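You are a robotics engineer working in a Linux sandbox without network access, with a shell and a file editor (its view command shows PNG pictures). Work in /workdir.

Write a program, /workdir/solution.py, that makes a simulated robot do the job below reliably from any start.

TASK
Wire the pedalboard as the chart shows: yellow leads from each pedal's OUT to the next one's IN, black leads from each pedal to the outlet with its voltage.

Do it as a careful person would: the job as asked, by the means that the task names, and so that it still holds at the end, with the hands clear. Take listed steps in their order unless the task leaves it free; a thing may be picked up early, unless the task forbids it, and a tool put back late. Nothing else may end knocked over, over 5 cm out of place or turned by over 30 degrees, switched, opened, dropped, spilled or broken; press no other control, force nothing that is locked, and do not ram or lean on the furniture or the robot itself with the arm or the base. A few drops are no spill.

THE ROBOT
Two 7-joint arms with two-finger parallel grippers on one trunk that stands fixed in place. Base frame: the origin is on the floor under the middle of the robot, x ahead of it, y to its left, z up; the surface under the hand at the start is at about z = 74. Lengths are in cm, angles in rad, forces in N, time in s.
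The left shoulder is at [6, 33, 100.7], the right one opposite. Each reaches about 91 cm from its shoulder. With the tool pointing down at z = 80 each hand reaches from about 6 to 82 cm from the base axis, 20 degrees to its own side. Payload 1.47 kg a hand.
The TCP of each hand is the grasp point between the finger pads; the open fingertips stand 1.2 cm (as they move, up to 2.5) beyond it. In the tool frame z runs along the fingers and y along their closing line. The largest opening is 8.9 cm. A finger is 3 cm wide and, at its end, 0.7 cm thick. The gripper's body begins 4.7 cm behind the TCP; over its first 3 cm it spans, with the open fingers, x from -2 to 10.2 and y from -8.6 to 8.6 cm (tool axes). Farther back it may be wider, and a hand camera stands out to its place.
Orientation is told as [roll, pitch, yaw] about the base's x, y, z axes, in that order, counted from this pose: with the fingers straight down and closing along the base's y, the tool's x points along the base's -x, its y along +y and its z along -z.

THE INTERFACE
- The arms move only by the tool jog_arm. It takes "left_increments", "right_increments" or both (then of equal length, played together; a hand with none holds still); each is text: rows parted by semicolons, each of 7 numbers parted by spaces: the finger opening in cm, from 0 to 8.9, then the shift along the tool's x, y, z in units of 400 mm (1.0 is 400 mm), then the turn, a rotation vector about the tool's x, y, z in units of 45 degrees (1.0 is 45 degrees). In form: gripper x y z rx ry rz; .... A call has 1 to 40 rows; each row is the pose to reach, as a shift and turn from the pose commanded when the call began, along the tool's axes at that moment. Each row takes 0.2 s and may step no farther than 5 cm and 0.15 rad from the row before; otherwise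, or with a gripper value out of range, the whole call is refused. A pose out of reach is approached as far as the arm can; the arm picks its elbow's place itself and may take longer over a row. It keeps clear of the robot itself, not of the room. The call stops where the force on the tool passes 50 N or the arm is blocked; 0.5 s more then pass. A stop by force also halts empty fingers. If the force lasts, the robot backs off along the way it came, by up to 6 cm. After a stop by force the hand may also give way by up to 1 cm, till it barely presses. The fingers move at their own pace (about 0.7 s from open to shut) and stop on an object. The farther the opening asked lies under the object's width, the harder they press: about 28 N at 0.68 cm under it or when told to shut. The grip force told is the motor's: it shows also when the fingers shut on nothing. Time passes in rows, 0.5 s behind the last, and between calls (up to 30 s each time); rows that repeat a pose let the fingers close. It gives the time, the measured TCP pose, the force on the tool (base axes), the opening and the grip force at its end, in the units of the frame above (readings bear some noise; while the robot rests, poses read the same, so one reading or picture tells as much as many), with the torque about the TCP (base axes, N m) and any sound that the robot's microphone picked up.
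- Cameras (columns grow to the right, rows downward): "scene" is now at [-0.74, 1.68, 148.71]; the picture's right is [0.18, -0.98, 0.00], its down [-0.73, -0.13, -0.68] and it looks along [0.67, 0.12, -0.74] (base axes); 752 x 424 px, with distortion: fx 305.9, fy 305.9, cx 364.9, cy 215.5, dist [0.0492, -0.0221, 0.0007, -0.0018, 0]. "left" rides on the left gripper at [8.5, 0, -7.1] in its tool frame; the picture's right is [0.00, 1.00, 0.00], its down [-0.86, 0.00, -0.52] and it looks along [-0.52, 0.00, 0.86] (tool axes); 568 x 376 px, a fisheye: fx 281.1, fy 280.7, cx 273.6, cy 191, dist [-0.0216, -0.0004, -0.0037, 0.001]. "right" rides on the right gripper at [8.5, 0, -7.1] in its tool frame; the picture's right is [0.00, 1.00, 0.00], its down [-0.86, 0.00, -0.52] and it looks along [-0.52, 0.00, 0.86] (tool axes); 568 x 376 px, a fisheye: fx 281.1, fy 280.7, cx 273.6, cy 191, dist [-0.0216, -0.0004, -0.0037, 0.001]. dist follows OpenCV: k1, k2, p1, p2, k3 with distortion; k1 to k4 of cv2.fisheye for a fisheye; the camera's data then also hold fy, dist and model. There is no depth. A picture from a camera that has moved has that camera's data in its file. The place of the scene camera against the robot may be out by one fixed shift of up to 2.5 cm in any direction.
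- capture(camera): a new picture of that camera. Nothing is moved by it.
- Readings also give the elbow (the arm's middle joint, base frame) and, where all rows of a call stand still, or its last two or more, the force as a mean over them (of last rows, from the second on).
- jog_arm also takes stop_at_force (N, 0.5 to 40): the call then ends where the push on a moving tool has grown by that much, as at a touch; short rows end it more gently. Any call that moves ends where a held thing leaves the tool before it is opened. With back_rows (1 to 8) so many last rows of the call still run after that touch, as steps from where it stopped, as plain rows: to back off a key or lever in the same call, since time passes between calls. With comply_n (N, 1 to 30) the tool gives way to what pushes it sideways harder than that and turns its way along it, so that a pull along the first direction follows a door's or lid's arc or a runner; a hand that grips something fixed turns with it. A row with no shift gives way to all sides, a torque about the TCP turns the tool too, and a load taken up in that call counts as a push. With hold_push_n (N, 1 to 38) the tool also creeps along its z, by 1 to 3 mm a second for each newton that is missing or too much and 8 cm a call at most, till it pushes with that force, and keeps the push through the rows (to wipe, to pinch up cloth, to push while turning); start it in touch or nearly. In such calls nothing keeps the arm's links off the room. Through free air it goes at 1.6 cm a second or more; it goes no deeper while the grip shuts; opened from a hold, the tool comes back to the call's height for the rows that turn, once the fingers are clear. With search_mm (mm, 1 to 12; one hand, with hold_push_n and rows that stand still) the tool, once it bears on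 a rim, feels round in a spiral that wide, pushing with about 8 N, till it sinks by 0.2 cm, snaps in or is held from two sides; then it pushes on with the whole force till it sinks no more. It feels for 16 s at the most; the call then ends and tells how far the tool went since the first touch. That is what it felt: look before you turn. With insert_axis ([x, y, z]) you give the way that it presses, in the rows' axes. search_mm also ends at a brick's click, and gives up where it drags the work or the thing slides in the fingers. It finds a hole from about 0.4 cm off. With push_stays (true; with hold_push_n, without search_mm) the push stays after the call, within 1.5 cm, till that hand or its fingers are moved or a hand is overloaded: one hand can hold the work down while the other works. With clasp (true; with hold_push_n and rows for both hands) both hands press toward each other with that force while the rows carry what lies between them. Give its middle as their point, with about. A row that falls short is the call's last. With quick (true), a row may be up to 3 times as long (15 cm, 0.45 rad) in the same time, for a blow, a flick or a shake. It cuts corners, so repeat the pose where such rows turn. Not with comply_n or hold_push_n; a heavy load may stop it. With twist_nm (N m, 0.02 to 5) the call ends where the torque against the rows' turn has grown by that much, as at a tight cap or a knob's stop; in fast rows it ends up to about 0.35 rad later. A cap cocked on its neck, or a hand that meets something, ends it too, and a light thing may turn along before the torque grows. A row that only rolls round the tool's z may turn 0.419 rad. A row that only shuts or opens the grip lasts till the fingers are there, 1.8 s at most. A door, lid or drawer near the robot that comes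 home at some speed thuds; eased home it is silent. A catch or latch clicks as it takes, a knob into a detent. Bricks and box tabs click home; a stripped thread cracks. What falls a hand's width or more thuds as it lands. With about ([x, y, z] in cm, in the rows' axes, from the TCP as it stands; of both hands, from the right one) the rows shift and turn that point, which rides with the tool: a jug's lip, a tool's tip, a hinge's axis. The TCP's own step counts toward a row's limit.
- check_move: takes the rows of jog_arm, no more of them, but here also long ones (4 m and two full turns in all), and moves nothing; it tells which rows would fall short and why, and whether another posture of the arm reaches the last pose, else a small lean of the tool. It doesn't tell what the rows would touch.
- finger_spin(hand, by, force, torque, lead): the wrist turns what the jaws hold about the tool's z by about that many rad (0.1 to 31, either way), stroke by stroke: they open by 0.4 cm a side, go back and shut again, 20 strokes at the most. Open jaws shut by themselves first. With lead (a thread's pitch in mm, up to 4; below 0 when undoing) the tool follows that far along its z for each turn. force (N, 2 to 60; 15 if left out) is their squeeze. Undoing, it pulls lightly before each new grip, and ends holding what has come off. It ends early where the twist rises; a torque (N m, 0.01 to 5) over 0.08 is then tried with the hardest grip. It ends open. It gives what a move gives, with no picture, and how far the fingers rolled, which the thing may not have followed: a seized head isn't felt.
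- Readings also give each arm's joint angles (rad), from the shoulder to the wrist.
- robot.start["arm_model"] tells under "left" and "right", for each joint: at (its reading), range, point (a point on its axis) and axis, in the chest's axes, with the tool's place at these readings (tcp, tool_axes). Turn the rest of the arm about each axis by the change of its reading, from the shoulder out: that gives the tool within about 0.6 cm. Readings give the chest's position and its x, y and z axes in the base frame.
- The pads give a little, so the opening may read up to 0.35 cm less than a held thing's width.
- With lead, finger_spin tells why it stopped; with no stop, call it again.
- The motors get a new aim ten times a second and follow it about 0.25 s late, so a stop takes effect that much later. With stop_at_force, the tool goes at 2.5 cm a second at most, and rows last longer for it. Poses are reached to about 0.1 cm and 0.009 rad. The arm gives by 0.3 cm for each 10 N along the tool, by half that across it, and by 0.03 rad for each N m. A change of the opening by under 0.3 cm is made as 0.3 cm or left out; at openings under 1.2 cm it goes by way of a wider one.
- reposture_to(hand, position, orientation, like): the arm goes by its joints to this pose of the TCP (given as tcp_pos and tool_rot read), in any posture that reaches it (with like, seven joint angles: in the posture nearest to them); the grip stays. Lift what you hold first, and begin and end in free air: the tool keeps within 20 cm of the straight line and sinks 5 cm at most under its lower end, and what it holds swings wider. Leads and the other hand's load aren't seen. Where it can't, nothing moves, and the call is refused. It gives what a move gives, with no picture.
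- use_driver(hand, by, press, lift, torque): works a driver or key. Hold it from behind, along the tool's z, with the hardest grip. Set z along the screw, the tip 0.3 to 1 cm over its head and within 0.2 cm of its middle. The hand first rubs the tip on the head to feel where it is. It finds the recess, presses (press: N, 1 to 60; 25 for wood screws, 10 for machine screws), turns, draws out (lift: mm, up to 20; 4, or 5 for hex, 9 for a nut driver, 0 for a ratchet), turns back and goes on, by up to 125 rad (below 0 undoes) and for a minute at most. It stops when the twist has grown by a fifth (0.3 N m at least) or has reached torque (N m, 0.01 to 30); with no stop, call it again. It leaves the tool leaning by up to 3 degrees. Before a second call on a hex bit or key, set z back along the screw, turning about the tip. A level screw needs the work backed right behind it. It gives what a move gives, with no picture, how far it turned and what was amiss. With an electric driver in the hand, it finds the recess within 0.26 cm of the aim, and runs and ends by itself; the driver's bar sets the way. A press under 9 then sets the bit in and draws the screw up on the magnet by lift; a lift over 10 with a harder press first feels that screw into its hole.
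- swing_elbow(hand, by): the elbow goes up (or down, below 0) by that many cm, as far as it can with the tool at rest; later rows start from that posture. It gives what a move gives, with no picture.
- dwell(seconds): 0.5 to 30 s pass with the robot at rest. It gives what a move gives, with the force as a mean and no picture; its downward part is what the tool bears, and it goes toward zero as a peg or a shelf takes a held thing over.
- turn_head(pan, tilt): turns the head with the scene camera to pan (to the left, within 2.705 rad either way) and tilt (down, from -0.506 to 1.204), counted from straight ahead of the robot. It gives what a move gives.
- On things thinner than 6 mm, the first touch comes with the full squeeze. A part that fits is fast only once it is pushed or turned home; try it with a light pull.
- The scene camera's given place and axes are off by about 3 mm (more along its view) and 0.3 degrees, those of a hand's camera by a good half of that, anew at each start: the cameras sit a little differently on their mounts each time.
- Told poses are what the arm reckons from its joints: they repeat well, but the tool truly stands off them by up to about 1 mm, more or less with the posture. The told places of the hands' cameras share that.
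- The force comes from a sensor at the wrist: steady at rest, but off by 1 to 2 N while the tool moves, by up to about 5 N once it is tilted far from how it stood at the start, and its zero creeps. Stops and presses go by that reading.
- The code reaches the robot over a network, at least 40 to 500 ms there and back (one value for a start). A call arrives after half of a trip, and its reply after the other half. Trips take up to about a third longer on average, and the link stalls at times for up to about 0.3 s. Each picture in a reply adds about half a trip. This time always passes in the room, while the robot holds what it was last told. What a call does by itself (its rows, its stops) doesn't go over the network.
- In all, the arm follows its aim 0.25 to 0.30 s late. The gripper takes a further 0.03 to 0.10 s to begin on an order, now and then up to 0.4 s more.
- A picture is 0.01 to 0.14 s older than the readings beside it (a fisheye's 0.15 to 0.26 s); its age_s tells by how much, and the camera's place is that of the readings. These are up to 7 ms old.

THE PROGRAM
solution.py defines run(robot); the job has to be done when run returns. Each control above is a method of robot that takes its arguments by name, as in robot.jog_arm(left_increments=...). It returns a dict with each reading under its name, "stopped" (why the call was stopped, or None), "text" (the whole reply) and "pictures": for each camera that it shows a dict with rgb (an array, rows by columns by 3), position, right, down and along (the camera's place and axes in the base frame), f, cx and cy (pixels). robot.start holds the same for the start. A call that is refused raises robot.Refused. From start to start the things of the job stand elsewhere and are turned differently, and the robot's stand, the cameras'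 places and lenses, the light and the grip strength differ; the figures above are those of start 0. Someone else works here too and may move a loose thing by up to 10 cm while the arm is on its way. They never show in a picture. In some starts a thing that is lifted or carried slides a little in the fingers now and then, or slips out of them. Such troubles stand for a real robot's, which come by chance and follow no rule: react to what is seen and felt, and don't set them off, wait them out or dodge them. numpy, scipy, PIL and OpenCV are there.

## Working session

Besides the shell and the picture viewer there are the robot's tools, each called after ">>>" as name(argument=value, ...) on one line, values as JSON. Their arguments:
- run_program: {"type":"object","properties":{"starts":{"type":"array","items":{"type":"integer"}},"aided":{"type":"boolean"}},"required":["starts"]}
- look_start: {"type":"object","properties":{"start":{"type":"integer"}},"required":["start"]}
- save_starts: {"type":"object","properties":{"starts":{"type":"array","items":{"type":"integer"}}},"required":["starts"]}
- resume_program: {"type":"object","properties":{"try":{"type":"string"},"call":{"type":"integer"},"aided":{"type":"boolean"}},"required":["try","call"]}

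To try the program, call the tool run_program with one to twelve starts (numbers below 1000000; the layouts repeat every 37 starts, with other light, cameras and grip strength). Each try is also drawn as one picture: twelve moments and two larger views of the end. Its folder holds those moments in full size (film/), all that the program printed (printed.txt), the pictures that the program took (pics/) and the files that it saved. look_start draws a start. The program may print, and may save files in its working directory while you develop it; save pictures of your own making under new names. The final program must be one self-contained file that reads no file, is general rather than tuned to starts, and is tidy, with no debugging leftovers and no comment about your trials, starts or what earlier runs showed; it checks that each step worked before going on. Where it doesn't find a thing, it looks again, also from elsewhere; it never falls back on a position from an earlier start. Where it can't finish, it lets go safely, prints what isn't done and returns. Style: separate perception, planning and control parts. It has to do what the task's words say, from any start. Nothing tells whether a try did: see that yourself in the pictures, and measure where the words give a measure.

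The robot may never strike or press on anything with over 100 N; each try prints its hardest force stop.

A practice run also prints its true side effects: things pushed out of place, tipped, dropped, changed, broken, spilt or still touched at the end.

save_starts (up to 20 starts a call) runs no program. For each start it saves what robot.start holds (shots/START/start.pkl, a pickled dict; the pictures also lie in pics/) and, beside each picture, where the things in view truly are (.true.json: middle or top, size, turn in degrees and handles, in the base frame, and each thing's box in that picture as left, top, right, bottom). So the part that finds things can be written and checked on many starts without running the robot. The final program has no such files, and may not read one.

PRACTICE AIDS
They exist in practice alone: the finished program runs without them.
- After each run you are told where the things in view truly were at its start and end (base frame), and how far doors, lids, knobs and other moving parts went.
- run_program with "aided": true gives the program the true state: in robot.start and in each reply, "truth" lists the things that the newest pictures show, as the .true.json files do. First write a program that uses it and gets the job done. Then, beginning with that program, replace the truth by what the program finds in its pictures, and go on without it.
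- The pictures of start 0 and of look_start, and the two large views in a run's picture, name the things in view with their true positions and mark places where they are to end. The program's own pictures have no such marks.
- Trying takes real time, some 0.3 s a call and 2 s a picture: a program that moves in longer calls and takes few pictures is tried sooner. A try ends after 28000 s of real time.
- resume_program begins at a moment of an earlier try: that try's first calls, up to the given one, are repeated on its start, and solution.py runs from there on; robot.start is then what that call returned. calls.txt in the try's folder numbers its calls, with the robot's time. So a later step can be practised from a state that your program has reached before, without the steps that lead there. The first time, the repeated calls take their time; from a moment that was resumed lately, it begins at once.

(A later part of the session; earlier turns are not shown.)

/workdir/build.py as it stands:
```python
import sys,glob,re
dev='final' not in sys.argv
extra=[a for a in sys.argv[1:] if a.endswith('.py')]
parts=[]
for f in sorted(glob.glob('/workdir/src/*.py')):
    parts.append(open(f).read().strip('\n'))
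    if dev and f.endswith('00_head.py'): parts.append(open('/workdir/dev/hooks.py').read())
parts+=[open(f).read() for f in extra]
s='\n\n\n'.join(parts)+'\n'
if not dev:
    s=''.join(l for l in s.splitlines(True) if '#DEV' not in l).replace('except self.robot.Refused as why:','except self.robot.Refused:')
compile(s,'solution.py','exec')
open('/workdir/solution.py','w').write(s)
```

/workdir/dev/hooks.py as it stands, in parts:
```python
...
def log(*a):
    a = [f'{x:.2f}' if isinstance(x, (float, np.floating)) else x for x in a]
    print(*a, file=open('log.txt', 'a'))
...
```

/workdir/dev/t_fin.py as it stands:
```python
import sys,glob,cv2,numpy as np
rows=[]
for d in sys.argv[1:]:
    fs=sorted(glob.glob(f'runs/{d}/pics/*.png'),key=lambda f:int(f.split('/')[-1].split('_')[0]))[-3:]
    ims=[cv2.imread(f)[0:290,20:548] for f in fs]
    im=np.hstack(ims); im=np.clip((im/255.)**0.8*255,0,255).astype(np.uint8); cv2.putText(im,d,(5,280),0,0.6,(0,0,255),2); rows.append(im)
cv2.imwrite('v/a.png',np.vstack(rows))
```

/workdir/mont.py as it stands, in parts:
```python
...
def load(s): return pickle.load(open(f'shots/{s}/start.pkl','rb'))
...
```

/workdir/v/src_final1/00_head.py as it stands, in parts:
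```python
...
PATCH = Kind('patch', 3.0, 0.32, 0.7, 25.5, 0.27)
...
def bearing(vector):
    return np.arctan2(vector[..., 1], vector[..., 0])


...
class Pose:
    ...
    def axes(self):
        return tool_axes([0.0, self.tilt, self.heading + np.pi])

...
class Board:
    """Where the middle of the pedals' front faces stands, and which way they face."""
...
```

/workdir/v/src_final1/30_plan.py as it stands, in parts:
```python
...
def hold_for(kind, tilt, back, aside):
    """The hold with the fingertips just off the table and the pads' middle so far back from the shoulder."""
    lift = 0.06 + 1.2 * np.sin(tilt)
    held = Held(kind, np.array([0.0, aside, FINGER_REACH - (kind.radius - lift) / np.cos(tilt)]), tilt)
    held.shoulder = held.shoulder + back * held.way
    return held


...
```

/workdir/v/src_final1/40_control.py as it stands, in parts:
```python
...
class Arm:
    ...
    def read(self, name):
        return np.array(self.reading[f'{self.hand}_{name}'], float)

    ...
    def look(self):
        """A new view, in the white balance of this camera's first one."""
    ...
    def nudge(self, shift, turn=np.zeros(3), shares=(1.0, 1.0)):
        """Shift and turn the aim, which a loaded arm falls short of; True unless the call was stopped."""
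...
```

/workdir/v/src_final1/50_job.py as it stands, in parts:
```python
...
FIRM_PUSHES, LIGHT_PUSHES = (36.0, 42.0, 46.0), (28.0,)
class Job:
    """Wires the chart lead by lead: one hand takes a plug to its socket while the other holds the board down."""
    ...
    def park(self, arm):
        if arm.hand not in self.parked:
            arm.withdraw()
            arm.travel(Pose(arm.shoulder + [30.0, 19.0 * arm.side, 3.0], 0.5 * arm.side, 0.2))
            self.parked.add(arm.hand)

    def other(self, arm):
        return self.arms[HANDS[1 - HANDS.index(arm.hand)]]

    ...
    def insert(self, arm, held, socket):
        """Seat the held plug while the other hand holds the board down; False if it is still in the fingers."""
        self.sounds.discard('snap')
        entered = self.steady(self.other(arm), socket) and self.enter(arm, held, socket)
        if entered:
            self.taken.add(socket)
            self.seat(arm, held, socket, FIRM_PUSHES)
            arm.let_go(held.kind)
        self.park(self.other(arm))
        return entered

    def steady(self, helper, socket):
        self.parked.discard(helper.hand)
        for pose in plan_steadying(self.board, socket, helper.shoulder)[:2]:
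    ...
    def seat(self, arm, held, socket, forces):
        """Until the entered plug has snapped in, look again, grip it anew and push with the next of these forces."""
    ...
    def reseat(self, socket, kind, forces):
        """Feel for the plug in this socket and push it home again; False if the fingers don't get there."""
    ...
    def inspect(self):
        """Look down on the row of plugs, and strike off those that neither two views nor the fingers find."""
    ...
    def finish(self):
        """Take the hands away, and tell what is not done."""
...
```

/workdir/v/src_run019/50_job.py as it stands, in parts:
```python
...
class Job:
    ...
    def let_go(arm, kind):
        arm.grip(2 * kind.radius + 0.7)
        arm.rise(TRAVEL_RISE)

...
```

```bash
cd /workdir && python - <<'EOF'
import cv2,numpy as np
fs=['154_right','158_right','188_right','204_right','220_right','240_right']
ims=[cv2.imread(f'runs/048_start302/pics/{f}.png') for f in fs]
for f,im in zip(fs,ims): cv2.putText(im,f,(5,20),0,0.6,(0,0,255),2)
cv2.imwrite('v/a.png',np.vstack([np.hstack(ims[:3]),np.hstack(ims[3:])]))
EOF
awk '$1>=128 && $1<=200' runs/048_start302/calls.txt | awk '{printf "%s:%.1f ", $1, $2-p; p=$2}'; for f in 158 188 204 220; do cut -c1-160 runs/048_start302/pics/${f}_right.json; echo; done
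```

```text
128:238.2 129:2.9 130:1.5 131:2.3 132:2.3 133:1.3 134:3.2 135:1.0 136:1.9 137:1.4 138:1.2 139:1.1 140:1.6 141:1.3 142:1.2 143:1.0 144:1.9 145:3.0 146:1.3 147:1.2 148:1.2 149:1.2 150:1.2 151:1.2 152:1.3 153:1.4 154:1.5 155:0.3 156:1.6 157:1.5 158:1.3 159:1.2 160:1.2 161:1.1 162:1.2 163:1.2 164:1.2 165:1.3 166:1.2 167:1.3 168:1.4 169:1.6 170:0.2 171:1.3 172:1.3 173:1.4 174:1.2 175:1.2 176:1.2 177:1.1 178:1.2 179:1.2 180:1.2 181:1.2 182:1.3 183:1.4 184:1.5 185:0.3 186:1.2 187:1.5 188:1.4 189:1.2 190:1.1 191:1.2 192:1.2 193:1.2 194:1.2 195:1.1 196:1.4 197:1.6 198:1.2 199:1.6 200:1.7 {"position": [66.03, -16.95, 92.3], "right": [-0.0305, -0.9996, -0.0001], "down": [-0.9018, 0.0274, 0.4312], "along": [-0.431, 0.0132, -0.9022], "f": 281.1, "cx

{"position": [69.68, -17.05, 88.51], "right": [-0.0315, -0.9995, 0.0066], "down": [-0.892, 0.0311, 0.451], "along": [-0.451, 0.0083, -0.8925], "f": 281.1, "cx":

{"position": [73.07, -17.43, 88.67], "right": [-0.0398, -0.9992, -0.0005], "down": [-0.9022, 0.0357, 0.4297], "along": [-0.4294, 0.0175, -0.903], "f": 281.1, "c

{"position": [74.18, -17.27, 88.5], "right": [-0.0006, -1.0, 0.0015], "down": [-0.899, 0.0012, 0.4379], "along": [-0.4379, -0.001, -0.899], "f": 281.1, "cx": 27
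```

View /workdir/v/a.png

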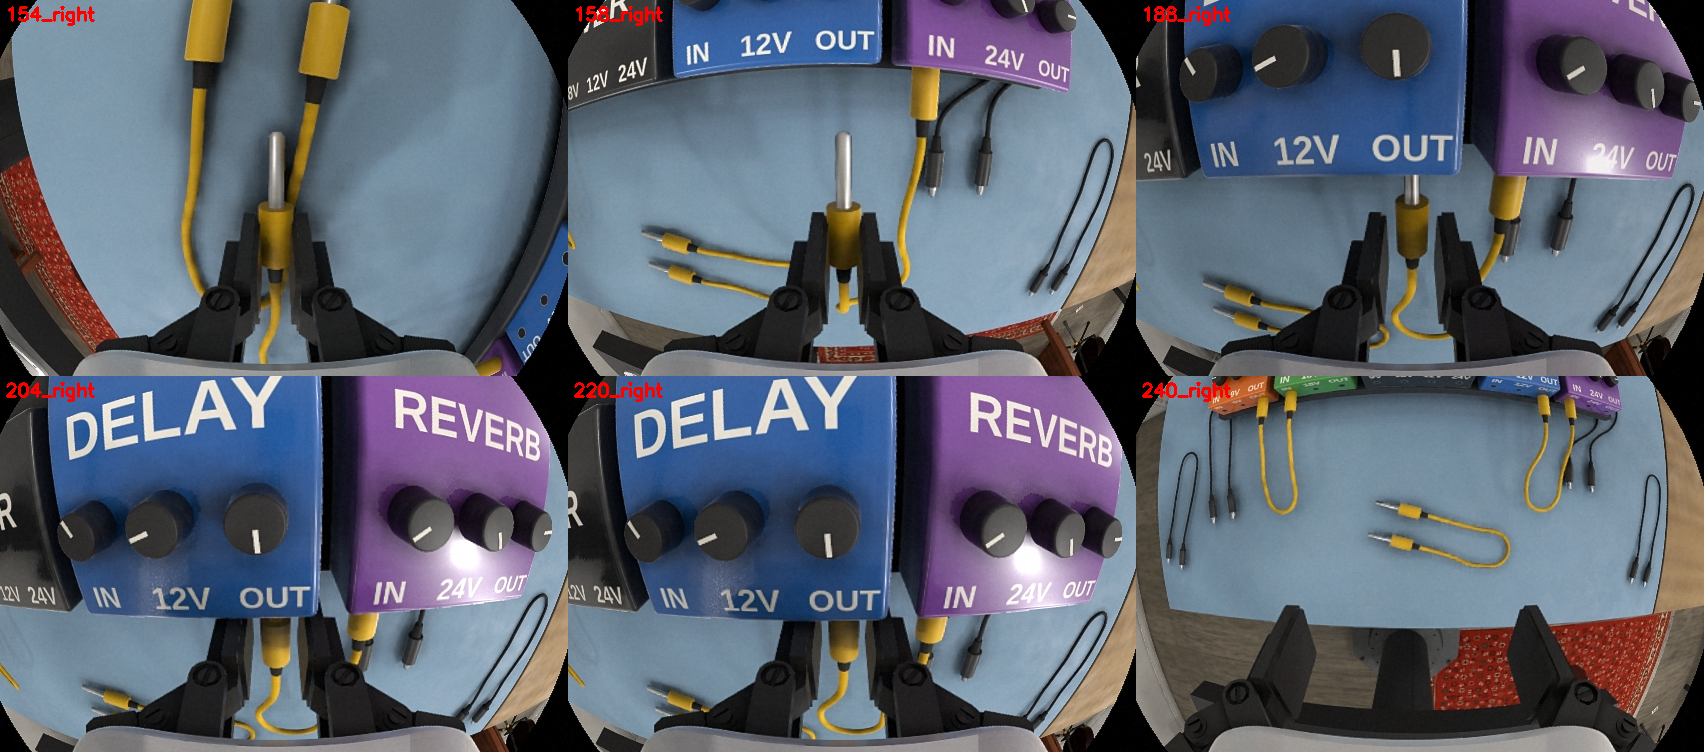

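```bash
cd /workdir && python - <<'EOF'
import cv2,numpy as np,glob,json
L=[l.split() for l in open('runs/048_start298/calls.txt')]
caps=[(int(n),float(t)) for n,t,_,c in L if c=='capture']
fs=sorted(glob.glob('runs/048_start298/pics/*.png'),key=lambda f:int(f.split('/')[-1].split('_')[0]))[3:]
print(len(caps),len(fs))
s='';k=0
for n,t,_,c in L:
    if c=='capture':
        p=json.load(open(fs[k][:-3]+'json'))['position']; s+=f"C[{k}:{n}@{float(t):.0f} {fs[k].split('_')[-1][0]} {p[0]:.0f},{p[1]:.0f},{p[2]:.0f}]\n" if float(t)>640 and float(t)<1750 else ''; k+=1
    elif 640<float(t)<1750: s+={'jog_arm':'j','reposture_to':'R'}[c]
print(s.replace('\n',' '))
EOF
```

```text
159 159
RC[40:314@641 r 65,-27,109] RjC[41:317@649 r 71,-43,91] jjjC[42:321@654 r 71,-43,85] jjjjjjjjjjjjjRRC[43:337@706 l 56,30,110] RRC[44:340@710 r 55,-15,111] RC[45:342@712 r 65,-27,109] RjC[46:345@720 r 71,-43,91] jjjC[47:349@726 r 70,-44,85] jjjjjjjjjjjjjjRRC[48:366@792 l 56,30,110] RRC[49:369@796 r 56,-15,110] RC[50:371@799 r 65,-27,109] RjC[51:374@809 r 70,-43,91] jjjC[52:378@814 r 70,-44,85] jjjjjjjjjjjjjjjRRC[53:396@882 l 56,30,110] RRC[54:399@887 r 56,-15,111] RC[55:401@890 r 65,-27,109] RjC[56:404@898 r 69,-44,91] jjjjC[57:409@905 r 69,-44,85] jjjjjjjjjjjjjjjRRC[58:427@978 l 56,30,111] RRC[59:430@983 r 55,-15,110] RC[60:432@985 r 65,-27,109] RjC[61:435@996 r 52,-32,92] jjjC[62:439@1002 r 51,-32,85] jjjjjjjjC[63:448@1057 r 74,-19,93] RjjjjjjjjjjjjjjjjjjjjjjjjjjRRC[64:478@1118 r 57,-8,109] RjC[65:481@1124 r 49,13,91] jjjC[66:485@1129 r 48,13,85] jjC[67:488@1140 r 73,-1,92] RjjjjjjjjjjjjjjjjRRRC[68:509@1177 l 64,33,109] RjC[69:512@1187 l 53,45,91] jjjC[70:516@1191 l 53,45,85] jjjC[71:520@1212 l 73,15,93] RjjjjjjjjjjjjjjjjjjRRC[72:542@1245 l 57,26,109] RjC[73:545@1250 l 53,46,91] jjjC[74:549@1255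 l 53,46,85] jjjC[75:553@1275 l 73,5,93] RjjjjjjjjjjjjjjjjjjRjRRC[76:577@1313 r 65,-27,109] RjC[77:580@1322 r 57,-27,91] jjjC[78:584@1328 r 56,-27,85] jjjjjjjjjjjjjRRC[79:600@1363 l 56,30,110] RRC[80:603@1368 r 55,-15,111] RC[81:605@1371 r 65,-27,109] RjC[82:608@1378 r 68,-39,91] jjjC[83:612@1383 r 67,-39,85] jjjjjjjjjjjjjRRC[84:628@1420 l 56,30,110] RRC[85:631@1424 r 55,-15,111] RC[86:633@1427 r 65,-27,109] RjC[87:636@1434 r 71,-42,91] jjjjC[88:641@1441 r 71,-43,85] jjjjjjjjjjjjRRC[89:656@1484 l 55,30,111] RRC[90:659@1490 r 56,-15,110] RC[91:661@1492 r 65,-27,109] RjC[92:664@1501 r 72,-43,92] jjjjC[93:669@1508 r 72,-44,85] jjjjjjjjjjjjRRC[94:684@1552 l 56,30,110] RRC[95:687@1556 r 55,-15,111] RC[96:689@1558 r 65,-27,109] RjC[97:692@1566 r 72,-44,92] jjjjC[98:697@1574 r 72,-44,85] jjjjjjjjjjjjRRC[99:712@1616 l 56,30,110] RRC[100:715@1622 r 56,-15,111] RC[101:717@1625 r 65,-27,109] RjC[102:720@1632 r 71,-44,91] jjjjC[103:725@1640 r 71,-44,85] jjjjjjjjjjjjRRC[104:740@1688 l 56,30,110] RRC[105:743@1693 r 56,-15,111] RC[106:745@1695 r 62,-26,109] RjC[107:748@1703 r 70,-41,91] jjjjC[108:753@1710 r 69,-42,85] jjjjjjjjj
```

```bash
cd /workdir && python - <<'EOF'
import cv2,numpy as np,glob,json
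fs=sorted(glob.glob('runs/048_start298/pics/*.png'),key=lambda f:int(f.split('/')[-1].split('_')[0]))[3:]
ks=[40,45,50,55,60,76,81,86,91,96,101,106]
ims=[cv2.resize(cv2.imread(fs[k])[0:220,170:500],None,fx=1.25,fy=1.25) for k in ks]
for k,im in zip(ks,ims): cv2.putText(im,str(k),(5,20),0,0.6,(0,0,255),2)
cv2.imwrite('v/a.png',np.vstack([np.hstack(ims[i:i+4]) for i in (0,4,8)]))
EOF
```

```text
(no output)
```

View /workdir/v/a.png

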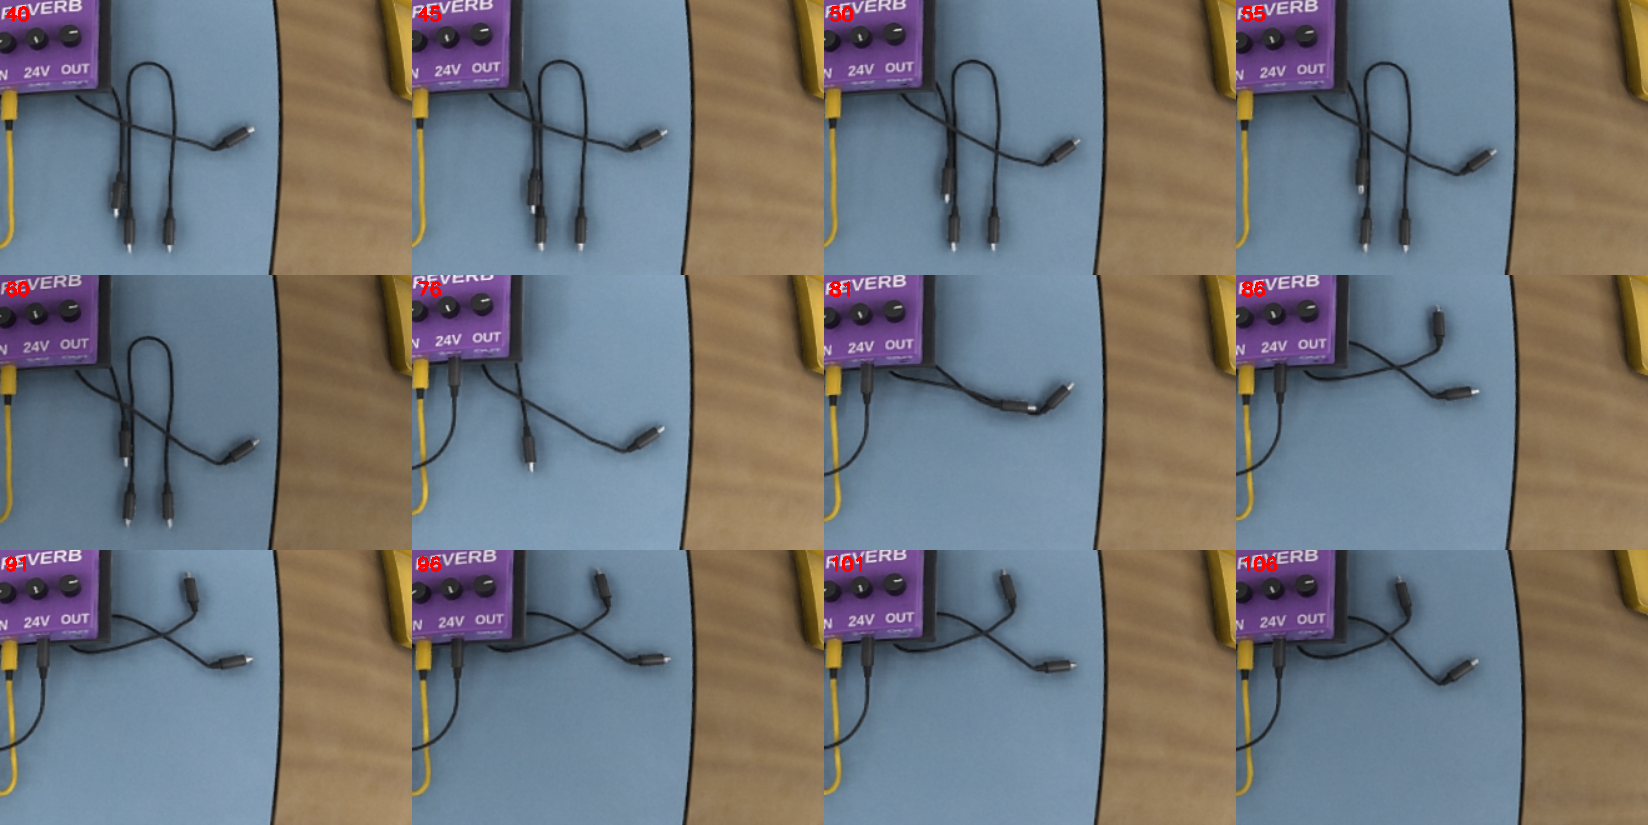

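```bash
cd /workdir && grep -l "not heard" runs/0[234]*/printed.txt; echo ---; for d in runs/029_* runs/03[15]_* runs/04[0-7]_*; do n=$(grep -c "nudge.*force" $d/log.txt); [ "$n" != 0 ] && echo $d $n; done; echo ---; grep -h "nudge3.*force" runs/029_*/log.txt runs/03[15]_*/log.txt runs/04[0-7]_*/log.txt | cut -c1-260 | head -8; echo; grep -h "nudge3" runs/04[0-7]_*/log.txt | sed -E 's/.* F \[ *([^]]*)\].*/\1/' | awk '{print int($3/3)*3}' | sort -n | uniq -c | tr '\n' ';'; echo; grep -h "INSERT set()" runs/029_*/log.txt runs/03[15]_*/log.txt runs/04[0-7]_*/log.txt | wc -l;  grep -h "INSERT" runs/029_*/log.txt runs/03[15]_*/log.txt runs/04[0-7]_*/log.txt | wc -l; grep -c "INSERT set()" runs/029_*/log.txt runs/03[15]_*/log.txt runs/04[0-7]_*/log.txt | grep -v ":0"
```

```text
runs/048_start302/printed.txt
---
runs/045_start280 2
---
  1096 l nudge3 t2420 r6944 [55.46 11.5  83.69] err [ 0.14 -0.26  3.26] h-0.41/0.00 tilt0.100 F [-1.1  0.4  2.4] gap 0.00 q [ 0.4  0.3  0.   2.   0.   0.7 -0. ]  stopped in row 3 (left hand): the force on the tool passed its limit at 58 N (the readings
  1097 l nudge3 t2422 r6956 [55.57 11.39 83.68] err [ 0.07 -0.3   2.58] h-0.42/0.00 tilt0.094 F [-3.   0.8  3.4] gap 0.00 q [ 0.4  0.3  0.   2.   0.   0.7 -0. ]  stopped in row 3 (left hand): the force on the tool passed its limit at 52 N (the readings

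      1 0;      1 3;     10 18;     59 21;    117 24;    123 27;    129 30;     59 33;     23 36;      7 39;      1 42;
44
874
runs/029_start23/log.txt:1
runs/029_start28/log.txt:2
runs/029_start29/log.txt:3
runs/029_start30/log.txt:2
runs/031_start39/log.txt:1
runs/031_start43/log.txt:1
runs/035_start111/log.txt:3
runs/035_start130/log.txt:1
runs/035_start132/log.txt:7
runs/035_start135/log.txt:1
runs/035_start136/log.txt:1
runs/035_start155/log.txt:2
runs/040_start186/log.txt:2
runs/040_start203/log.txt:1
runs/041_start234/log.txt:5
runs/041_start241/log.txt:1
runs/041_start242/log.txt:1
runs/041_start252/log.txt:3
runs/041_start256/log.txt:1
runs/043_start28/log.txt:1
runs/045_start287/log.txt:2
runs/045_start291/log.txt:1
runs/047_start3/log.txt:1
```

```bash
cd /workdir && python - <<'EOF'
p='src/50_job.py'; s=open(p).read()
s=s.replace('''            self.seat(arm, held, socket, FIRM_PUSHES)
            arm.let_go(held.kind)
        self.park(self.other(arm))
        return entered
''','''            self.seat(arm, held, socket, FIRM_PUSHES)
            arm.let_go(held.kind)
            if socket in self.taken - self.snapped:
                self.reseat(socket, held.kind, FIRM_PUSHES)
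        self.park(self.other(arm))
        return entered
''')
open(p,'w').write(s)
EOF
cat > dev/e63.py <<'EOF'
def run(robot):
    J = Job(robot); _CALLS[0] = 184
    J.board = Board(67.6, -2.2, 0.0)
    socket = 'DELAY OUT'
    J.snapped = {'FUZZ OUT', 'PHASER IN', 'REVERB IN'}; J.taken = J.snapped | {socket}
    for a, o in ((J.arms['left'], 0.0), (J.arms['right'], 2.1)):
        a.turn, a.opening, a.gains = float(bearing(a.axes[:, 0])), o, np.ones(3, np.float32)
        log(a.hand, a.pose, a.read('force'), a.gap)
    arm = J.arms['right']
    log('HELPER VIEW'); J.arms['left'].look()
    J.seat(arm, hold_for(PATCH, 0.1, 2.0, 0.0), socket, FIRM_PUSHES[2:])
    arm.let_go(PATCH)
    log('SNAPPED', J.snapped)
    if socket in J.taken - J.snapped:
        J.reseat(socket, PATCH, FIRM_PUSHES)
    J.park(J.other(arm))
    log('SNAPPED', J.snapped)
    J.inspect()
    J.finish()
EOF
python build.py dev/e63.py && python -c "import solution"
```

```text
(no output)
```

>>> resume_program(try="048_start302", call=184)

```text
start 302: the program ran to its end; ended at 402 s after 59 calls; force stops 0; side effects: none; picture: runs/049_start302/film.png
truly, at the start (base frame, cm): patch lead middle [46.8, 5.0, 74.3]; patch plug middle [49.2, 14.2, 74.7], turned -48.0 degrees; patch plug middle [52.8, 12.4, 74.7], turned -60.0 degrees; patch lead middle [48.5, -9.0, 74.3]; patch plug middle [48.8, 0.6, 74.7], turned -27.0 degrees; patch plug middle [52.7, -0.4, 74.7], turned -23.0 degrees; patch lead middle [54.4, -22.6, 74.3]; patch plug middle [49.3, -15.0, 74.8], turned 0.0 degrees; patch plug middle [52.7, -13.0, 74.7], turned -121.0 degrees; power lead middle [56.9, 35.5, 74.3]; power plug middle [46.8, 36.3, 74.6], turned 56.0 degrees; power plug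 middle [47.9, 40.2, 74.6], turned -42.0 degrees; power lead middle [64.1, 27.3, 74.3]; power plug middle [54.5, 24.1, 74.6], turned 79.0 degrees; power plug middle [54.0, 28.1, 74.6], turned 32.0 degrees; power lead middle [67.2, -29.3, 74.2]
truly, at the end (base frame, cm): patch lead middle [58.3, 14.3, 77.7]; patch plug middle [67.5, 16.8, 78.7], turned 93.0 degrees; patch plug middle [67.6, 12.8, 78.7], turned 96.0 degrees; patch lead middle [48.5, -9.0, 74.3]; patch plug middle [48.8, 0.6, 74.7], turned -116.0 degrees; patch plug middle [52.7, -0.4, 74.7], turned -163.0 degrees; patch lead middle [59.8, -18.4, 77.5]; patch plug middle [68.8, -17.4, 78.7], turned 91.0 degrees; patch plug middle [68.9, -21.4, 78.7], turned -95.0 degrees; power lead middle [56.9, 35.5, 74.3]; power plug middle [46.8, 36.3, 74.6], turned 56.0 degrees; power plug middle [47.9, 40.2, 74.6], turned -42.0 degrees; power lead middle [64.1, 27.3, 74.3]; power plug middle [54.5, 24.2, 74.6], turned -47.0 degrees; power plug middle [54.0, 28.1, 74.6], turned -9.0 degrees; power lead middle [67.2, -29.3, 74.2]
Not done: the patch lead from PHASER OUT to DELAY IN.
Not done: the power lead from FUZZ 9V to POWER 9V.
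Not done: the power lead from REVERB 24V to POWER 24V.
Not done: the power lead from PHASER 18V to POWER 18V.
Not done: the power lead from DELAY 12V to POWER 12V.
```

```bash
cd /workdir; cut -c1-200 runs/049_start302/log.txt | sed -E 's/q \[[^]]*\]//' | head -110
```

```text
left Pose(at=array([71.04,  0.67, 83.79]), heading=np.float64(-0.46059265358979307), tilt=np.float64(0.37700000000000006)) [-0.1 -0.3  0. ] 0.00
right Pose(at=array([ 66.3 , -17.32,  80.7 ]), heading=np.float64(0.0005926535897932243), tilt=np.float64(0.09299999999999999)) [-0.3 -0.4  1.1] 2.05
HELPER VIEW
  [shot 0 call 185]
  186 r jog1 t318 r805 [ 66.3  -17.33  80.69] err [ 0.   -0.01 -0.01] h0.00/0.00 tilt0.093 F [-0.3 -0.3  0.9] gap 2.08   
  [shot 1 call 187]
BOARD [68.38 -2.18  1.03] 0.25
  188 r jog1 t319 r811 [ 65.72 -17.35  80.74] err [-0.02  0.06  0.04] h0.01/0.01 tilt0.101 F [-0.3  0.1  0.8] gap 2.08   
  189 r jog1 t320 r813 [ 65.72 -17.38  80.74] err [ 0.   -0.03  0.  ] h0.01/0.01 tilt0.101 F [-0.1  1.3  0.6] gap 1.40   
  190 l nudge3 t322 r817 [70.93  0.72 83.8 ] err [ 1.09 -0.22  3.02] h-0.46/0.00 tilt0.421 F [ 3.7  1.3 28.1] gap 0.00   
  PUSH 0.62 [ 0.2  1.2 -0.2] 0.00 0.00 1.40 other [ 0.  -0.4  0. ]
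  191 r nudge2 t323 r821 [ 65.73 -17.37  80.76] err [-0.39 -0.05  0.03] h0.01/0.00 tilt0.096 F [-8.9  0.1  3.9] gap 1.40   
  PUSH 0.61 [-8.6  0.   3.1] -0.00 0.00 1.40 other [ 4.2  1.3 27.6]
  192 r nudge2 t324 r825 [ 65.9  -17.38  80.77] err [-0.62 -0.07 -0.1 ] h0.01/0.00 tilt0.089 F [-13.8  -0.3   4.9] gap 1.40   
  PUSH 0.44 [-13.5  -0.4   4.1] -0.01 0.00 1.40 other [ 4.3  1.1 27.5]
  193 r nudge2 t325 r829 [ 66.25 -17.36  80.76] err [-0.67 -0.04 -0.3 ] h0.01/0.00 tilt0.096 F [-11.9  -0.1   1.1] gap 1.40   
  PUSH 0.09 [-11.6  -0.2   0.3] -0.00 0.00 1.40 other [ 3.2  1.4 28.3]
  194 r nudge2 t326 r834 [ 66.35 -17.37  80.74] err [-0.97 -0.05 -0.33] h0.01/0.00 tilt0.089 F [-21.2  -1.5   5. ] gap 1.40   
  PUSH -0.01 [-20.9  -1.6   4.2] -0.01 0.00 1.40 other [ 4.7  0.9 27.3]
  195 r nudge2 t328 r837 [ 66.36 -17.38  80.75] err [-1.36 -0.   -0.51] h0.02/0.00 tilt0.087 F [-27.7  -2.4   5.6] gap 1.40   
  PUSH -0.02 [-27.4  -2.5   4.8] -0.01 0.01 1.40 other [ 5.   0.8 27. ]
  196 r nudge2 t329 r841 [ 66.37 -17.38  80.75] err [-1.75  0.1  -0.73] h0.02/0.00 tilt0.084 F [-35.3  -2.2   6.3] gap 1.40   
  PUSH -0.03 [-35.   -2.3   5.5] -0.02 0.01 1.40 other [ 5.4  0.8 26.9]
  197 r nudge2 t330 r847 [ 66.89 -17.44  80.75] err [-1.63  0.12 -0.98] h0.02/0.00 tilt0.089 F [-31.1  -1.1   2.1] gap 1.40   
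  PUSH -0.55 [-30.8  -1.2   1.3] -0.01 0.01 1.40 other [ 4.6  1.  27. ]
  198 r nudge2 t331 r852 [ 67.28 -17.43  80.74] err [-1.64  0.17 -1.05] h0.02/0.00 tilt0.096 F [-29.7  -1.3   1.5] gap 1.40   
  PUSH -0.94 [-29.4  -1.4   0.7] -0.00 0.01 1.40 other [ 3.8  1.6 27.8]
  199 r jog3 t332 r857 [ 67.29 -17.44  80.74] err [ 0.01 -0.01  0.  ] h0.02/0.02 tilt0.094 F [1.5 0.7 0.4] gap 1.40   
  200 l jog3 t334 r861 [70.95  0.73 83.82] err [0.02 0.01 0.02] h-0.45/-0.46 tilt0.426 F [-1.2  0.1  2.6] gap 0.00   
INSERT set() off [ 0.95 -0.03  0.04] tilt -0.01 yaw 0.01
  201 r jog1 t335 r865 [ 67.27 -17.44  80.74] err [-0.02  0.    0.  ] h0.01/0.02 tilt0.096 F [-0.6 -0.2  0.4] gap 2.08   
  202 r jog2 t336 r868 [ 67.22 -17.48  86.41] err [-0.05 -0.04 -0.09] h0.01/0.01 tilt0.096 F [-0.6 -0.2  0.3] gap 2.08   
  203 r jog4 t338 r871 [ 67.29 -17.4   93.07] err [0.02 0.04 0.07] h0.01/0.01 tilt0.096 F [0.  0.4 0.2] gap 8.85   
SNAPPED {'REVERB IN', 'PHASER IN', 'FUZZ OUT'}
  204 l jog1 t340 r875 [71.    0.7  86.27] err [ 0.05 -0.03 -0.23] h-0.46/-0.45 tilt0.422 F [-0.2  0.   0.5] gap 0.00   
  205 l jog4 t341 r876 [70.94  0.76 93.03] err [-0.01  0.03  0.03] h-0.45/-0.45 tilt0.426 F [-0.4  0.1  0.3] gap 8.88   
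  206 l travel0 t344 r880 [ 36.1   51.98 103.69] err [0.1  0.   0.01] h0.50/0.50 tilt0.199 F [0.  0.  0.6] gap 8.88   
  207 r travel0 t345 r881 [ 62.16 -17.46  93.08] err [ 0.02 -0.01  0.08] h0.01/0.01 tilt0.103 F [0.1 0.  0.5] gap 8.85   
  208 r jog2 t347 r883 [ 62.1  -17.45  86.43] err [-0.04 -0.   -0.04] h0.01/0.01 tilt0.096 F [0.  0.5 0.6] gap 2.33   
  [shot 2 call 209]
BOARD [68.85 -2.34  3.72] 0.28
STEADY [4.36 2.61] -0.45 0.30
  210 l travel0 t350 r887 [73.13  0.29 92.95] err [ 0.02 -0.14 -0.05] h-0.45/-0.45 tilt0.300 F [-0.1 -0.3  0. ] gap 8.88   
  211 l jog3 t351 r889 [73.13  0.57 86.55] err [0.02 0.14 0.01] h-0.45/-0.45 tilt0.298 F [-0.8  0.   0.2] gap 0.00   
  212 l jog8 t354 r893 [73.14  0.45 84.29] err [0.03 0.02 0.05] h-0.45/-0.45 tilt0.298 F [-0.2  0.   0.4] gap 0.00  stop_at_force 
  213 l jog11 t356 r897 [73.17  0.42 83.74] err [ 0.06 -0.01  0.7 ] h-0.45/-0.45 tilt0.297 F [-0.1 -0.3  1.1] gap 0.00  stop_at_force stopped in row 9 (left hand)
  214 r jog2 t358 r900 [ 66.84 -17.55  86.43] err [0.02 0.08 0.  ] h0.04/0.04 tilt0.094 F [0.  0.1 0.7] gap 2.33   
  215 r jog2 t359 r903 [ 66.91 -17.67  82.74] err [ 0.09 -0.04  0.04] h0.03/0.04 tilt0.106 F [-0.2  0.   0.7] gap 2.33   
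  216 r jog8 t361 r907 [ 66.77 -17.69  80.73] err [-0.05 -0.06  0.03] h0.04/0.04 tilt0.105 F [-0.4  0.3  0.5] gap 2.33  stop_at_force 
  217 r jog1 t362 r909 [ 66.76 -17.68  80.62] err [-0.01  0.01 -0.11] h0.04/0.04 tilt0.105 F [0.1 0.1 0.6] gap 2.05   
  [shot 3 call 218]
BOARD [69.05 -2.31  3.15] 0.26
  219 r jog1 t363 r913 [ 66.74 -17.51  80.75] err [0.01 0.08 0.05] h0.03/0.03 tilt0.096 F [0.  0.  0.5] gap 2.05   
  220 r jog1 t365 r917 [ 66.75 -17.51  80.77] err [0.01 0.   0.02] h0.03/0.03 tilt0.096 F [-0.2  0.2  0.5] gap 1.40   
  221 l nudge3 t366 r920 [73.07  0.46 83.79] err [ 1.1  -0.22  3.06] h-0.45/0.00 tilt0.346 F [ 8.1 -1.7 25.2] gap 0.00   
  PUSH 0.58 [-0.2  0.2  0. ] -0.00 0.00 1.40 other [-0.2 -0.6  0.5]
  222 r nudge2 t367 r923 [ 66.76 -17.51  80.79] err [-0.39 -0.02  0.02] h0.03/0.00 tilt0.091 F [-9.  -1.3  4.1] gap 1.40   
  PUSH 0.57 [-9.  -1.3  3.6] -0.01 0.00 1.40 other [ 8.8 -1.9 24.8]
  223 r nudge2 t369 r927 [ 66.93 -17.5   80.76] err [-0.62  0.02 -0.17] h0.03/0.00 tilt0.094 F [-12.3  -1.2   4. ] gap 1.40   
  PUSH 0.40 [-12.3  -1.2   3.5] -0.01 -0.01 1.40 other [ 9.2 -2.  24.6]
  224 r nudge2 t370 r931 [ 67.18 -17.49  80.81] err [-0.77  0.06 -0.28] h0.03/0.00 tilt0.089 F [-15.1  -1.    3.3] gap 1.40    heard: snap
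  PUSH 0.15 [-15.1  -1.    2.8] -0.01 -0.00 1.40 other [ 9.1 -2.  24.6]
  225 r jog3 t371 r935 [ 67.18 -17.5   80.8 ] err [ 0.   -0.01 -0.01] h0.03/0.03 tilt0.089 F [1.6 2.3 0.3] gap 1.40   
  226 l jog3 t373 r939 [73.02  0.49 83.81] err [-0.05  0.03  0.02] h-0.46/-0.45 tilt0.353 F [ 0.1 -0.3  0.2] gap 0.00   
INSERT {'snap'} off [-0.15  0.07  0.1 ] tilt -0.01 yaw 0.00
  227 r jog1 t374 r942 [ 67.19 -17.58  80.77] err [ 0.01 -0.08 -0.03] h0.02/0.03 tilt0.089 F [ 0.2  0.2 -0.1] gap 2.08   
  228 r jog2 t375 r944 [ 67.12 -17.62  86.46] err [-0.07 -0.04 -0.04] h0.02/0.02 tilt0.089 F [0.1 0.1 0.5] gap 2.08   
  229 r jog4 t377 r946 [ 67.19 -17.52  92.94] err [ 0.    0.06 -0.06] h0.02/0.02 tilt0.089 F [-0.2  0.3  0. ] gap 8.88   
  230 l jog1 t378 r948 [72.96  0.54 86.21] err [-0.06  0.05 -0.29] h-0.46/-0.46 tilt0.349 F [-0.2  0.   0. ] gap 0.00   
  231 l jog4 t380 r950 [73.02  0.43 93.16] err [ 0.   -0.06  0.16] h-0.46/-0.46 tilt0.352 F [-0.5 -0.3  0.2] gap 8.88   
  232 l travel0 t384 r954 [ 36.11  51.97 103.67] err [ 0.11 -0.01 -0.01] h0.50/0.50 tilt0.197 F [-0.1 -0.3  0.5] gap 8.88   
SNAPPED {'REVERB IN', 'PHASER IN', 'DELAY OUT', 'FUZZ OUT'}
  233 r travel0 t386 r956 [ 35.99 -52.04 103.72] err [-0.01 -0.02  0.04] h-0.50/-0.50 tilt0.199 F [0.3 0.4 0.2] gap 8.88   
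  234 l travel0 t389 r960 [62.03 14.56 92.98] err [ 0.02  0.08 -0.02] h0.03/0.03 tilt0.547 F [-0.2 -0.1  0.6] gap 8.88   
  235 l jog2 t391 r962 [61.97 14.38 90.  ] err [-0.04 -0.1   0.  ] h0.03/0.03 tilt0.550 F [-0.1  0.   0.6] gap 8.88   
  [shot 4 call 236]
BOARD [68.62 -2.27  3.9 ] 0.25
  237 l jog3 t393 r964 [61.97 14.43 93.05] err [0.   0.05 0.05] h0.03/0.03 tilt0.550 F [-0.2  0.2  0. ] gap 8.88   
  238 l travel0 t395 r967 [ 36.01  52.   103.78] err [0.01 0.02 0.1 ] h0.50/0.50 tilt0.206 F [-0.1 -0.4  0.3] gap 8.88   
  239 r travel0 t397 r969 [ 62.8  -19.4   92.97] err [ 0.02  0.11 -0.03] h0.04/0.04 tilt0.545 F [0.2 1.1 1. ] gap 8.88   
  240 r jog2 t398 r971 [ 62.74 -19.58  89.98] err [-0.04 -0.07 -0.02] h0.04/0.04 tilt0.550 F [-0.2  0.2  0.2] gap 8.88   
  [shot 5 call 241]
BOARD [68.87 -2.37  3.65] 0.18
  242 r jog3 t400 r973 [ 62.76 -19.59  93.05] err [ 0.02 -0.01  0.05] h0.04/0.04 tilt0.557 F [0.2 0.7 0.1] gap 8.88   
  243 r travel0 t402 r975 [ 35.93 -52.02 103.76] err [-0.07  0.    0.08] h-0.50/-0.50 tilt0.208 F [-0.2  0.5  1. ] gap 8.88   
```

```bash
cd /workdir && python build.py final && python dev/lint.py; awk 'length>120' solution.py; python -c "import solution" && cp solution.py v/final2.py; diff v/final1.py v/final2.py; for d in runs/029_start2[38] runs/031_start39 runs/035_start1{11,30} runs/040_start{186,190,200} runs/041_start{226,233} runs/045_start{259,282} runs/046_start{198,232} runs/04[234]_*; do echo -n "$(basename $d): "; grep -E "^ +[0-9]+ [lr] " $d/log.txt | awk '{t=substr($4,2)+0; r=substr($5,2)+0; if(!t0){t0=t;r0=r}; if(t>330&&!a){a=1; printf "early %.2f ", r/t}} END{printf "all %.2f (t %d..%d)\n", (r-r0)/(t-t0), t0, t}'; done
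```

```text
start  1579 start = arm.pose.moved(0.3 * UP)
start  1590 board, start = self.board, arm.pose
1630a1631,1632
>             if socket in self.taken - self.snapped:
>                 self.reseat(socket, held.kind, FIRM_PUSHES)
029_start23: early 2.37 all 2.70 (t 3..1127)
029_start28: early 2.11 all 2.64 (t 4..1346)
031_start39: early 2.32 all 2.89 (t 3..1030)
035_start111: early 2.11 all 2.59 (t 4..1509)
035_start130: early 2.16 all 2.29 (t 4..1248)
040_start186: early 3.30 all 3.45 (t 4..1087)
040_start190: early 3.14 all 3.36 (t 4..1217)
040_start200: early 3.06 all 3.31 (t 4..1278)
041_start226: early 2.98 all 3.64 (t 4..1262)
041_start233: early 2.91 all 3.56 (t 4..1212)
045_start259: early 3.13 all 3.40 (t 4..1129)
045_start282: early 3.18 all 3.38 (t 4..1244)
046_start198: early 2.73 all 2.69 (t 4..371)
046_start232: early 2.66 all 2.62 (t 4..418)
042_start10: early 2.69 all 2.59 (t 4..420)
042_start12: early 2.66 all 2.65 (t 4..388)
042_start17: all 2.62 (t 3..308)
042_start19: early 2.52 all 2.43 (t 4..431)
043_start28: early 2.32 all 2.72 (t 626..702)
044_start28: early 0.01 all 2.70 (t 626..693)
```

>>> run_program(starts=[296,319,320])

```text
start 296: the program ran to its end; ended at 1282 s after 544 calls; force stops 0; side effects: none; picture: runs/050_start296/film.png
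truly, at the start (base frame, cm): patch lead middle [55.6, 20.5, 74.3]; patch plug middle [50.7, 28.7, 74.7], turned -2.0 degrees; patch plug middle [54.4, 30.0, 74.7], turned -14.0 degrees; patch lead middle [56.6, 3.3, 74.3]; patch plug middle [50.4, 10.6, 74.7], turned 7.0 degrees; patch plug middle [53.9, 12.5, 74.7], turned -4.0 degrees; patch lead middle [63.9, -14.9, 74.3]; patch plug middle [60.0, -6.1, 74.7], turned -15.0 degrees; patch plug middle [63.9, -5.3, 74.7], turned -29.0 degrees; power lead middle [63.7, 48.9, 74.3]; power plug middle [53.9, 46.3, 74.6], turned 76.0 degrees; power plug middle [53.7, 50.2, 74.6], turned -22.0 degrees; power lead middle [70.8, 39.7, 74.2]; power plug middle [63.8, 32.2, 74.6], turned 95.0 degrees; power plug middle [63.1, 36.2, 74.6], turned -74.0 degrees; power lead middle [65.8, -23.4, 74.6]
truly, at the end (base frame, cm): patch lead middle [61.0, 30.2, 77.5]; patch plug middle [70.2, 32.3, 78.7], turned 91.0 degrees; patch plug middle [70.2, 28.3, 78.7], turned 109.0 degrees; patch lead middle [62.5, 13.2, 77.0]; patch plug middle [70.2, 21.9, 78.7], turned 91.0 degrees; patch plug middle [70.2, 4.4, 78.7], turned -93.0 degrees; patch lead middle [60.9, -3.9, 77.6]; patch plug middle [70.2, -2.0, 78.7], turned 98.0 degrees; patch plug middle [70.2, -6.0, 78.7], turned -91.0 degrees; power lead middle [62.1, 18.6, 77.0]; power plug middle [69.2, 14.7, 78.7], turned -90.0 degrees; power plug middle [69.2, 25.1, 78.7], turned -86.0 degrees; power lead middle [63.1, 24.3, 77.6]; power plug middle [69.2, 17.8, 78.7], turned -99.0 degrees; power plug middle [69.3, 35.5, 78.7], turned 86.0 degrees; power lead middle [60.8, 6.1, 76.9]

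start 319: the program ran to its end; ended at 1209 s after 571 calls; force stops 0; side effects: none; picture: runs/050_start319/film.png
truly, at the start (base frame, cm): patch lead middle [43.6, 20.6, 74.3]; patch plug middle [39.7, 29.3, 74.7], turned -56.0 degrees; patch plug middle [43.7, 30.1, 74.7], turned -118.0 degrees; patch lead middle [42.2, 5.6, 74.3]; patch plug middle [43.0, 15.1, 74.8], turned -76.0 degrees; patch plug middle [46.9, 13.9, 74.7], turned -34.0 degrees; patch lead middle [57.9, -12.8, 74.3]; patch plug middle [52.0, -5.2, 74.7], turned 5.0 degrees; patch plug middle [55.7, -3.5, 74.7], turned -8.0 degrees; power lead middle [67.6, 52.6, 74.2]; power plug middle [60.0, 45.9, 74.6], turned 119.0 degrees; power plug middle [58.0, 49.4, 74.6], turned 119.0 degrees; power lead middle [61.5, 26.0, 74.3]; power plug middle [52.2, 29.9, 74.6], turned 38.0 degrees; power plug middle [54.5, 33.2, 74.6], turned -53.0 degrees; power lead middle [57.7, -18.5, 74.2]
truly, at the end (base frame, cm): patch lead middle [53.0, 25.8, 77.6]; patch plug middle [62.0, 27.6, 78.7], turned 92.0 degrees; patch plug middle [62.0, 23.6, 78.7], turned 94.0 degrees; patch lead middle [54.6, 8.3, 77.2]; patch plug middle [62.2, 17.1, 78.7], turned 92.0 degrees; patch plug middle [62.5, -0.3, 78.7], turned -99.0 degrees; patch lead middle [53.3, -8.9, 77.7]; patch plug middle [62.6, -6.7, 78.7], turned 105.0 degrees; patch plug middle [62.6, -10.7, 78.7], turned -92.0 degrees; power lead middle [52.7, 14.9, 77.0]; power plug middle [61.2, 10.0, 78.7], turned 92.0 degrees; power plug middle [61.1, 20.3, 78.7], turned -89.0 degrees; power lead middle [52.6, 21.8, 76.3]; power plug middle [61.0, 30.7, 78.7], turned 113.0 degrees; power plug middle [61.2, 13.1, 78.7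], turned -92.0 degrees; power lead middle [59.4, -2.3, 78.4]

start 320: the program ran to its end; ended at 1205 s after 573 calls; force stops 0; side effects: none; picture: runs/050_start320/film.png
truly, at the start (base frame, cm): patch lead middle [36.0, 21.6, 74.3]; patch plug middle [35.6, 31.2, 74.7], turned -28.0 degrees; patch plug middle [39.5, 30.5, 74.7], turned -46.0 degrees; patch lead middle [39.9, 0.7, 74.3]; patch plug middle [33.2, 7.5, 74.7], turned 10.0 degrees; patch plug middle [36.5, 9.7, 74.7], turned 2.0 degrees; patch lead middle [41.7, -17.0, 74.3]; patch plug middle [38.2, -8.7, 74.7], turned 6.0 degrees; patch plug middle [41.9, -7.2, 74.7], turned 6.0 degrees; power lead middle [51.5, 53.8, 74.3]; power plug middle [41.7, 51.4, 74.6], turned 74.0 degrees; power plug middle [41.5, 55.4, 74.6], turned -24.0 degrees; power lead middle [53.7, 42.1, 74.2]; power plug middle [45.9, 35.4, 74.6], turned 97.0 degrees; power plug middle [45.0, 39.3, 74.6], turned -76.0 degrees; power lead middle [52.2, -13.4, 78.7]
truly, at the end (base frame, cm): patch lead middle [40.9, 30.1, 77.4]; patch plug middle [50.2, 32.3, 78.7], turned 92.0 degrees; patch plug middle [50.1, 28.3, 78.7], turned 97.0 degrees; patch lead middle [42.5, 13.1, 77.3]; patch plug middle [50.2, 21.9, 78.7], turned 92.0 degrees; patch plug middle [50.3, 4.5, 78.7], turned -97.0 degrees; patch lead middle [41.4, -2.3, 78.1]; patch plug middle [50.4, -2.0, 78.7], turned -97.0 degrees; patch plug middle [50.4, -6.0, 78.7], turned -90.0 degrees; power lead middle [41.3, 20.1, 77.7]; power plug middle [49.2, 14.7, 78.7], turned 90.0 degrees; power plug middle [49.0, 25.1, 78.7], turned -91.0 degrees; power lead middle [41.1, 26.9, 77.4]; power plug middle [49.2, 17.8, 78.7], turned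 79.0 degrees; power plug middle [49.1, 35.5, 78.7], turned -89.0 degrees; power lead middle [47.2, -0.1, 79.0]
```

```bash
cd /workdir && python dev/t_fin.py 050_start296 050_start319 050_start320 && cp v/a.png v/b.png && python - <<'EOF'
import cv2,numpy as np,glob,json
ds=['048_start%d'%s for s in (297,299,301,303,304,305,313,317,318,331)]+['050_start%d'%s for s in (296,319,320)]
ims=[]
for d in ds:
    fs=sorted(glob.glob(f'runs/{d}/pics/*.png'),key=lambda f:int(f.split('/')[-1].split('_')[0]))[3:]
    z=[json.load(open(f[:-3]+'json'))['position'][2] for f in fs]
    pre=[k for k in range(len(fs)) if 91.3<z[k]<94.5 and z[k-1]<87]      # views before a socket with a plug in hand
    last=pre[-3]                                                            # last plug of the sixth lead
    k=next(k for k in range(last,len(fs)) if z[k]>107)
    im=cv2.imread(fs[k])[0:250,70:500]; im=np.clip((im/255.)**0.8*255,0,255).astype(np.uint8)
    cv2.putText(im,d[4:],(5,240),0,0.55,(0,0,255),2); ims.append(im)
ims+=[np.zeros_like(ims[0])]*3
cv2.imwrite('v/a.png',np.vstack([np.hstack(ims[i:i+4]) for i in range(0,16,4)]))
EOF
cmp solution.py v/final2.py && echo same; cmp solution.py runs/050_start296/solution.py && echo ran
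```

```text
same
ran
```

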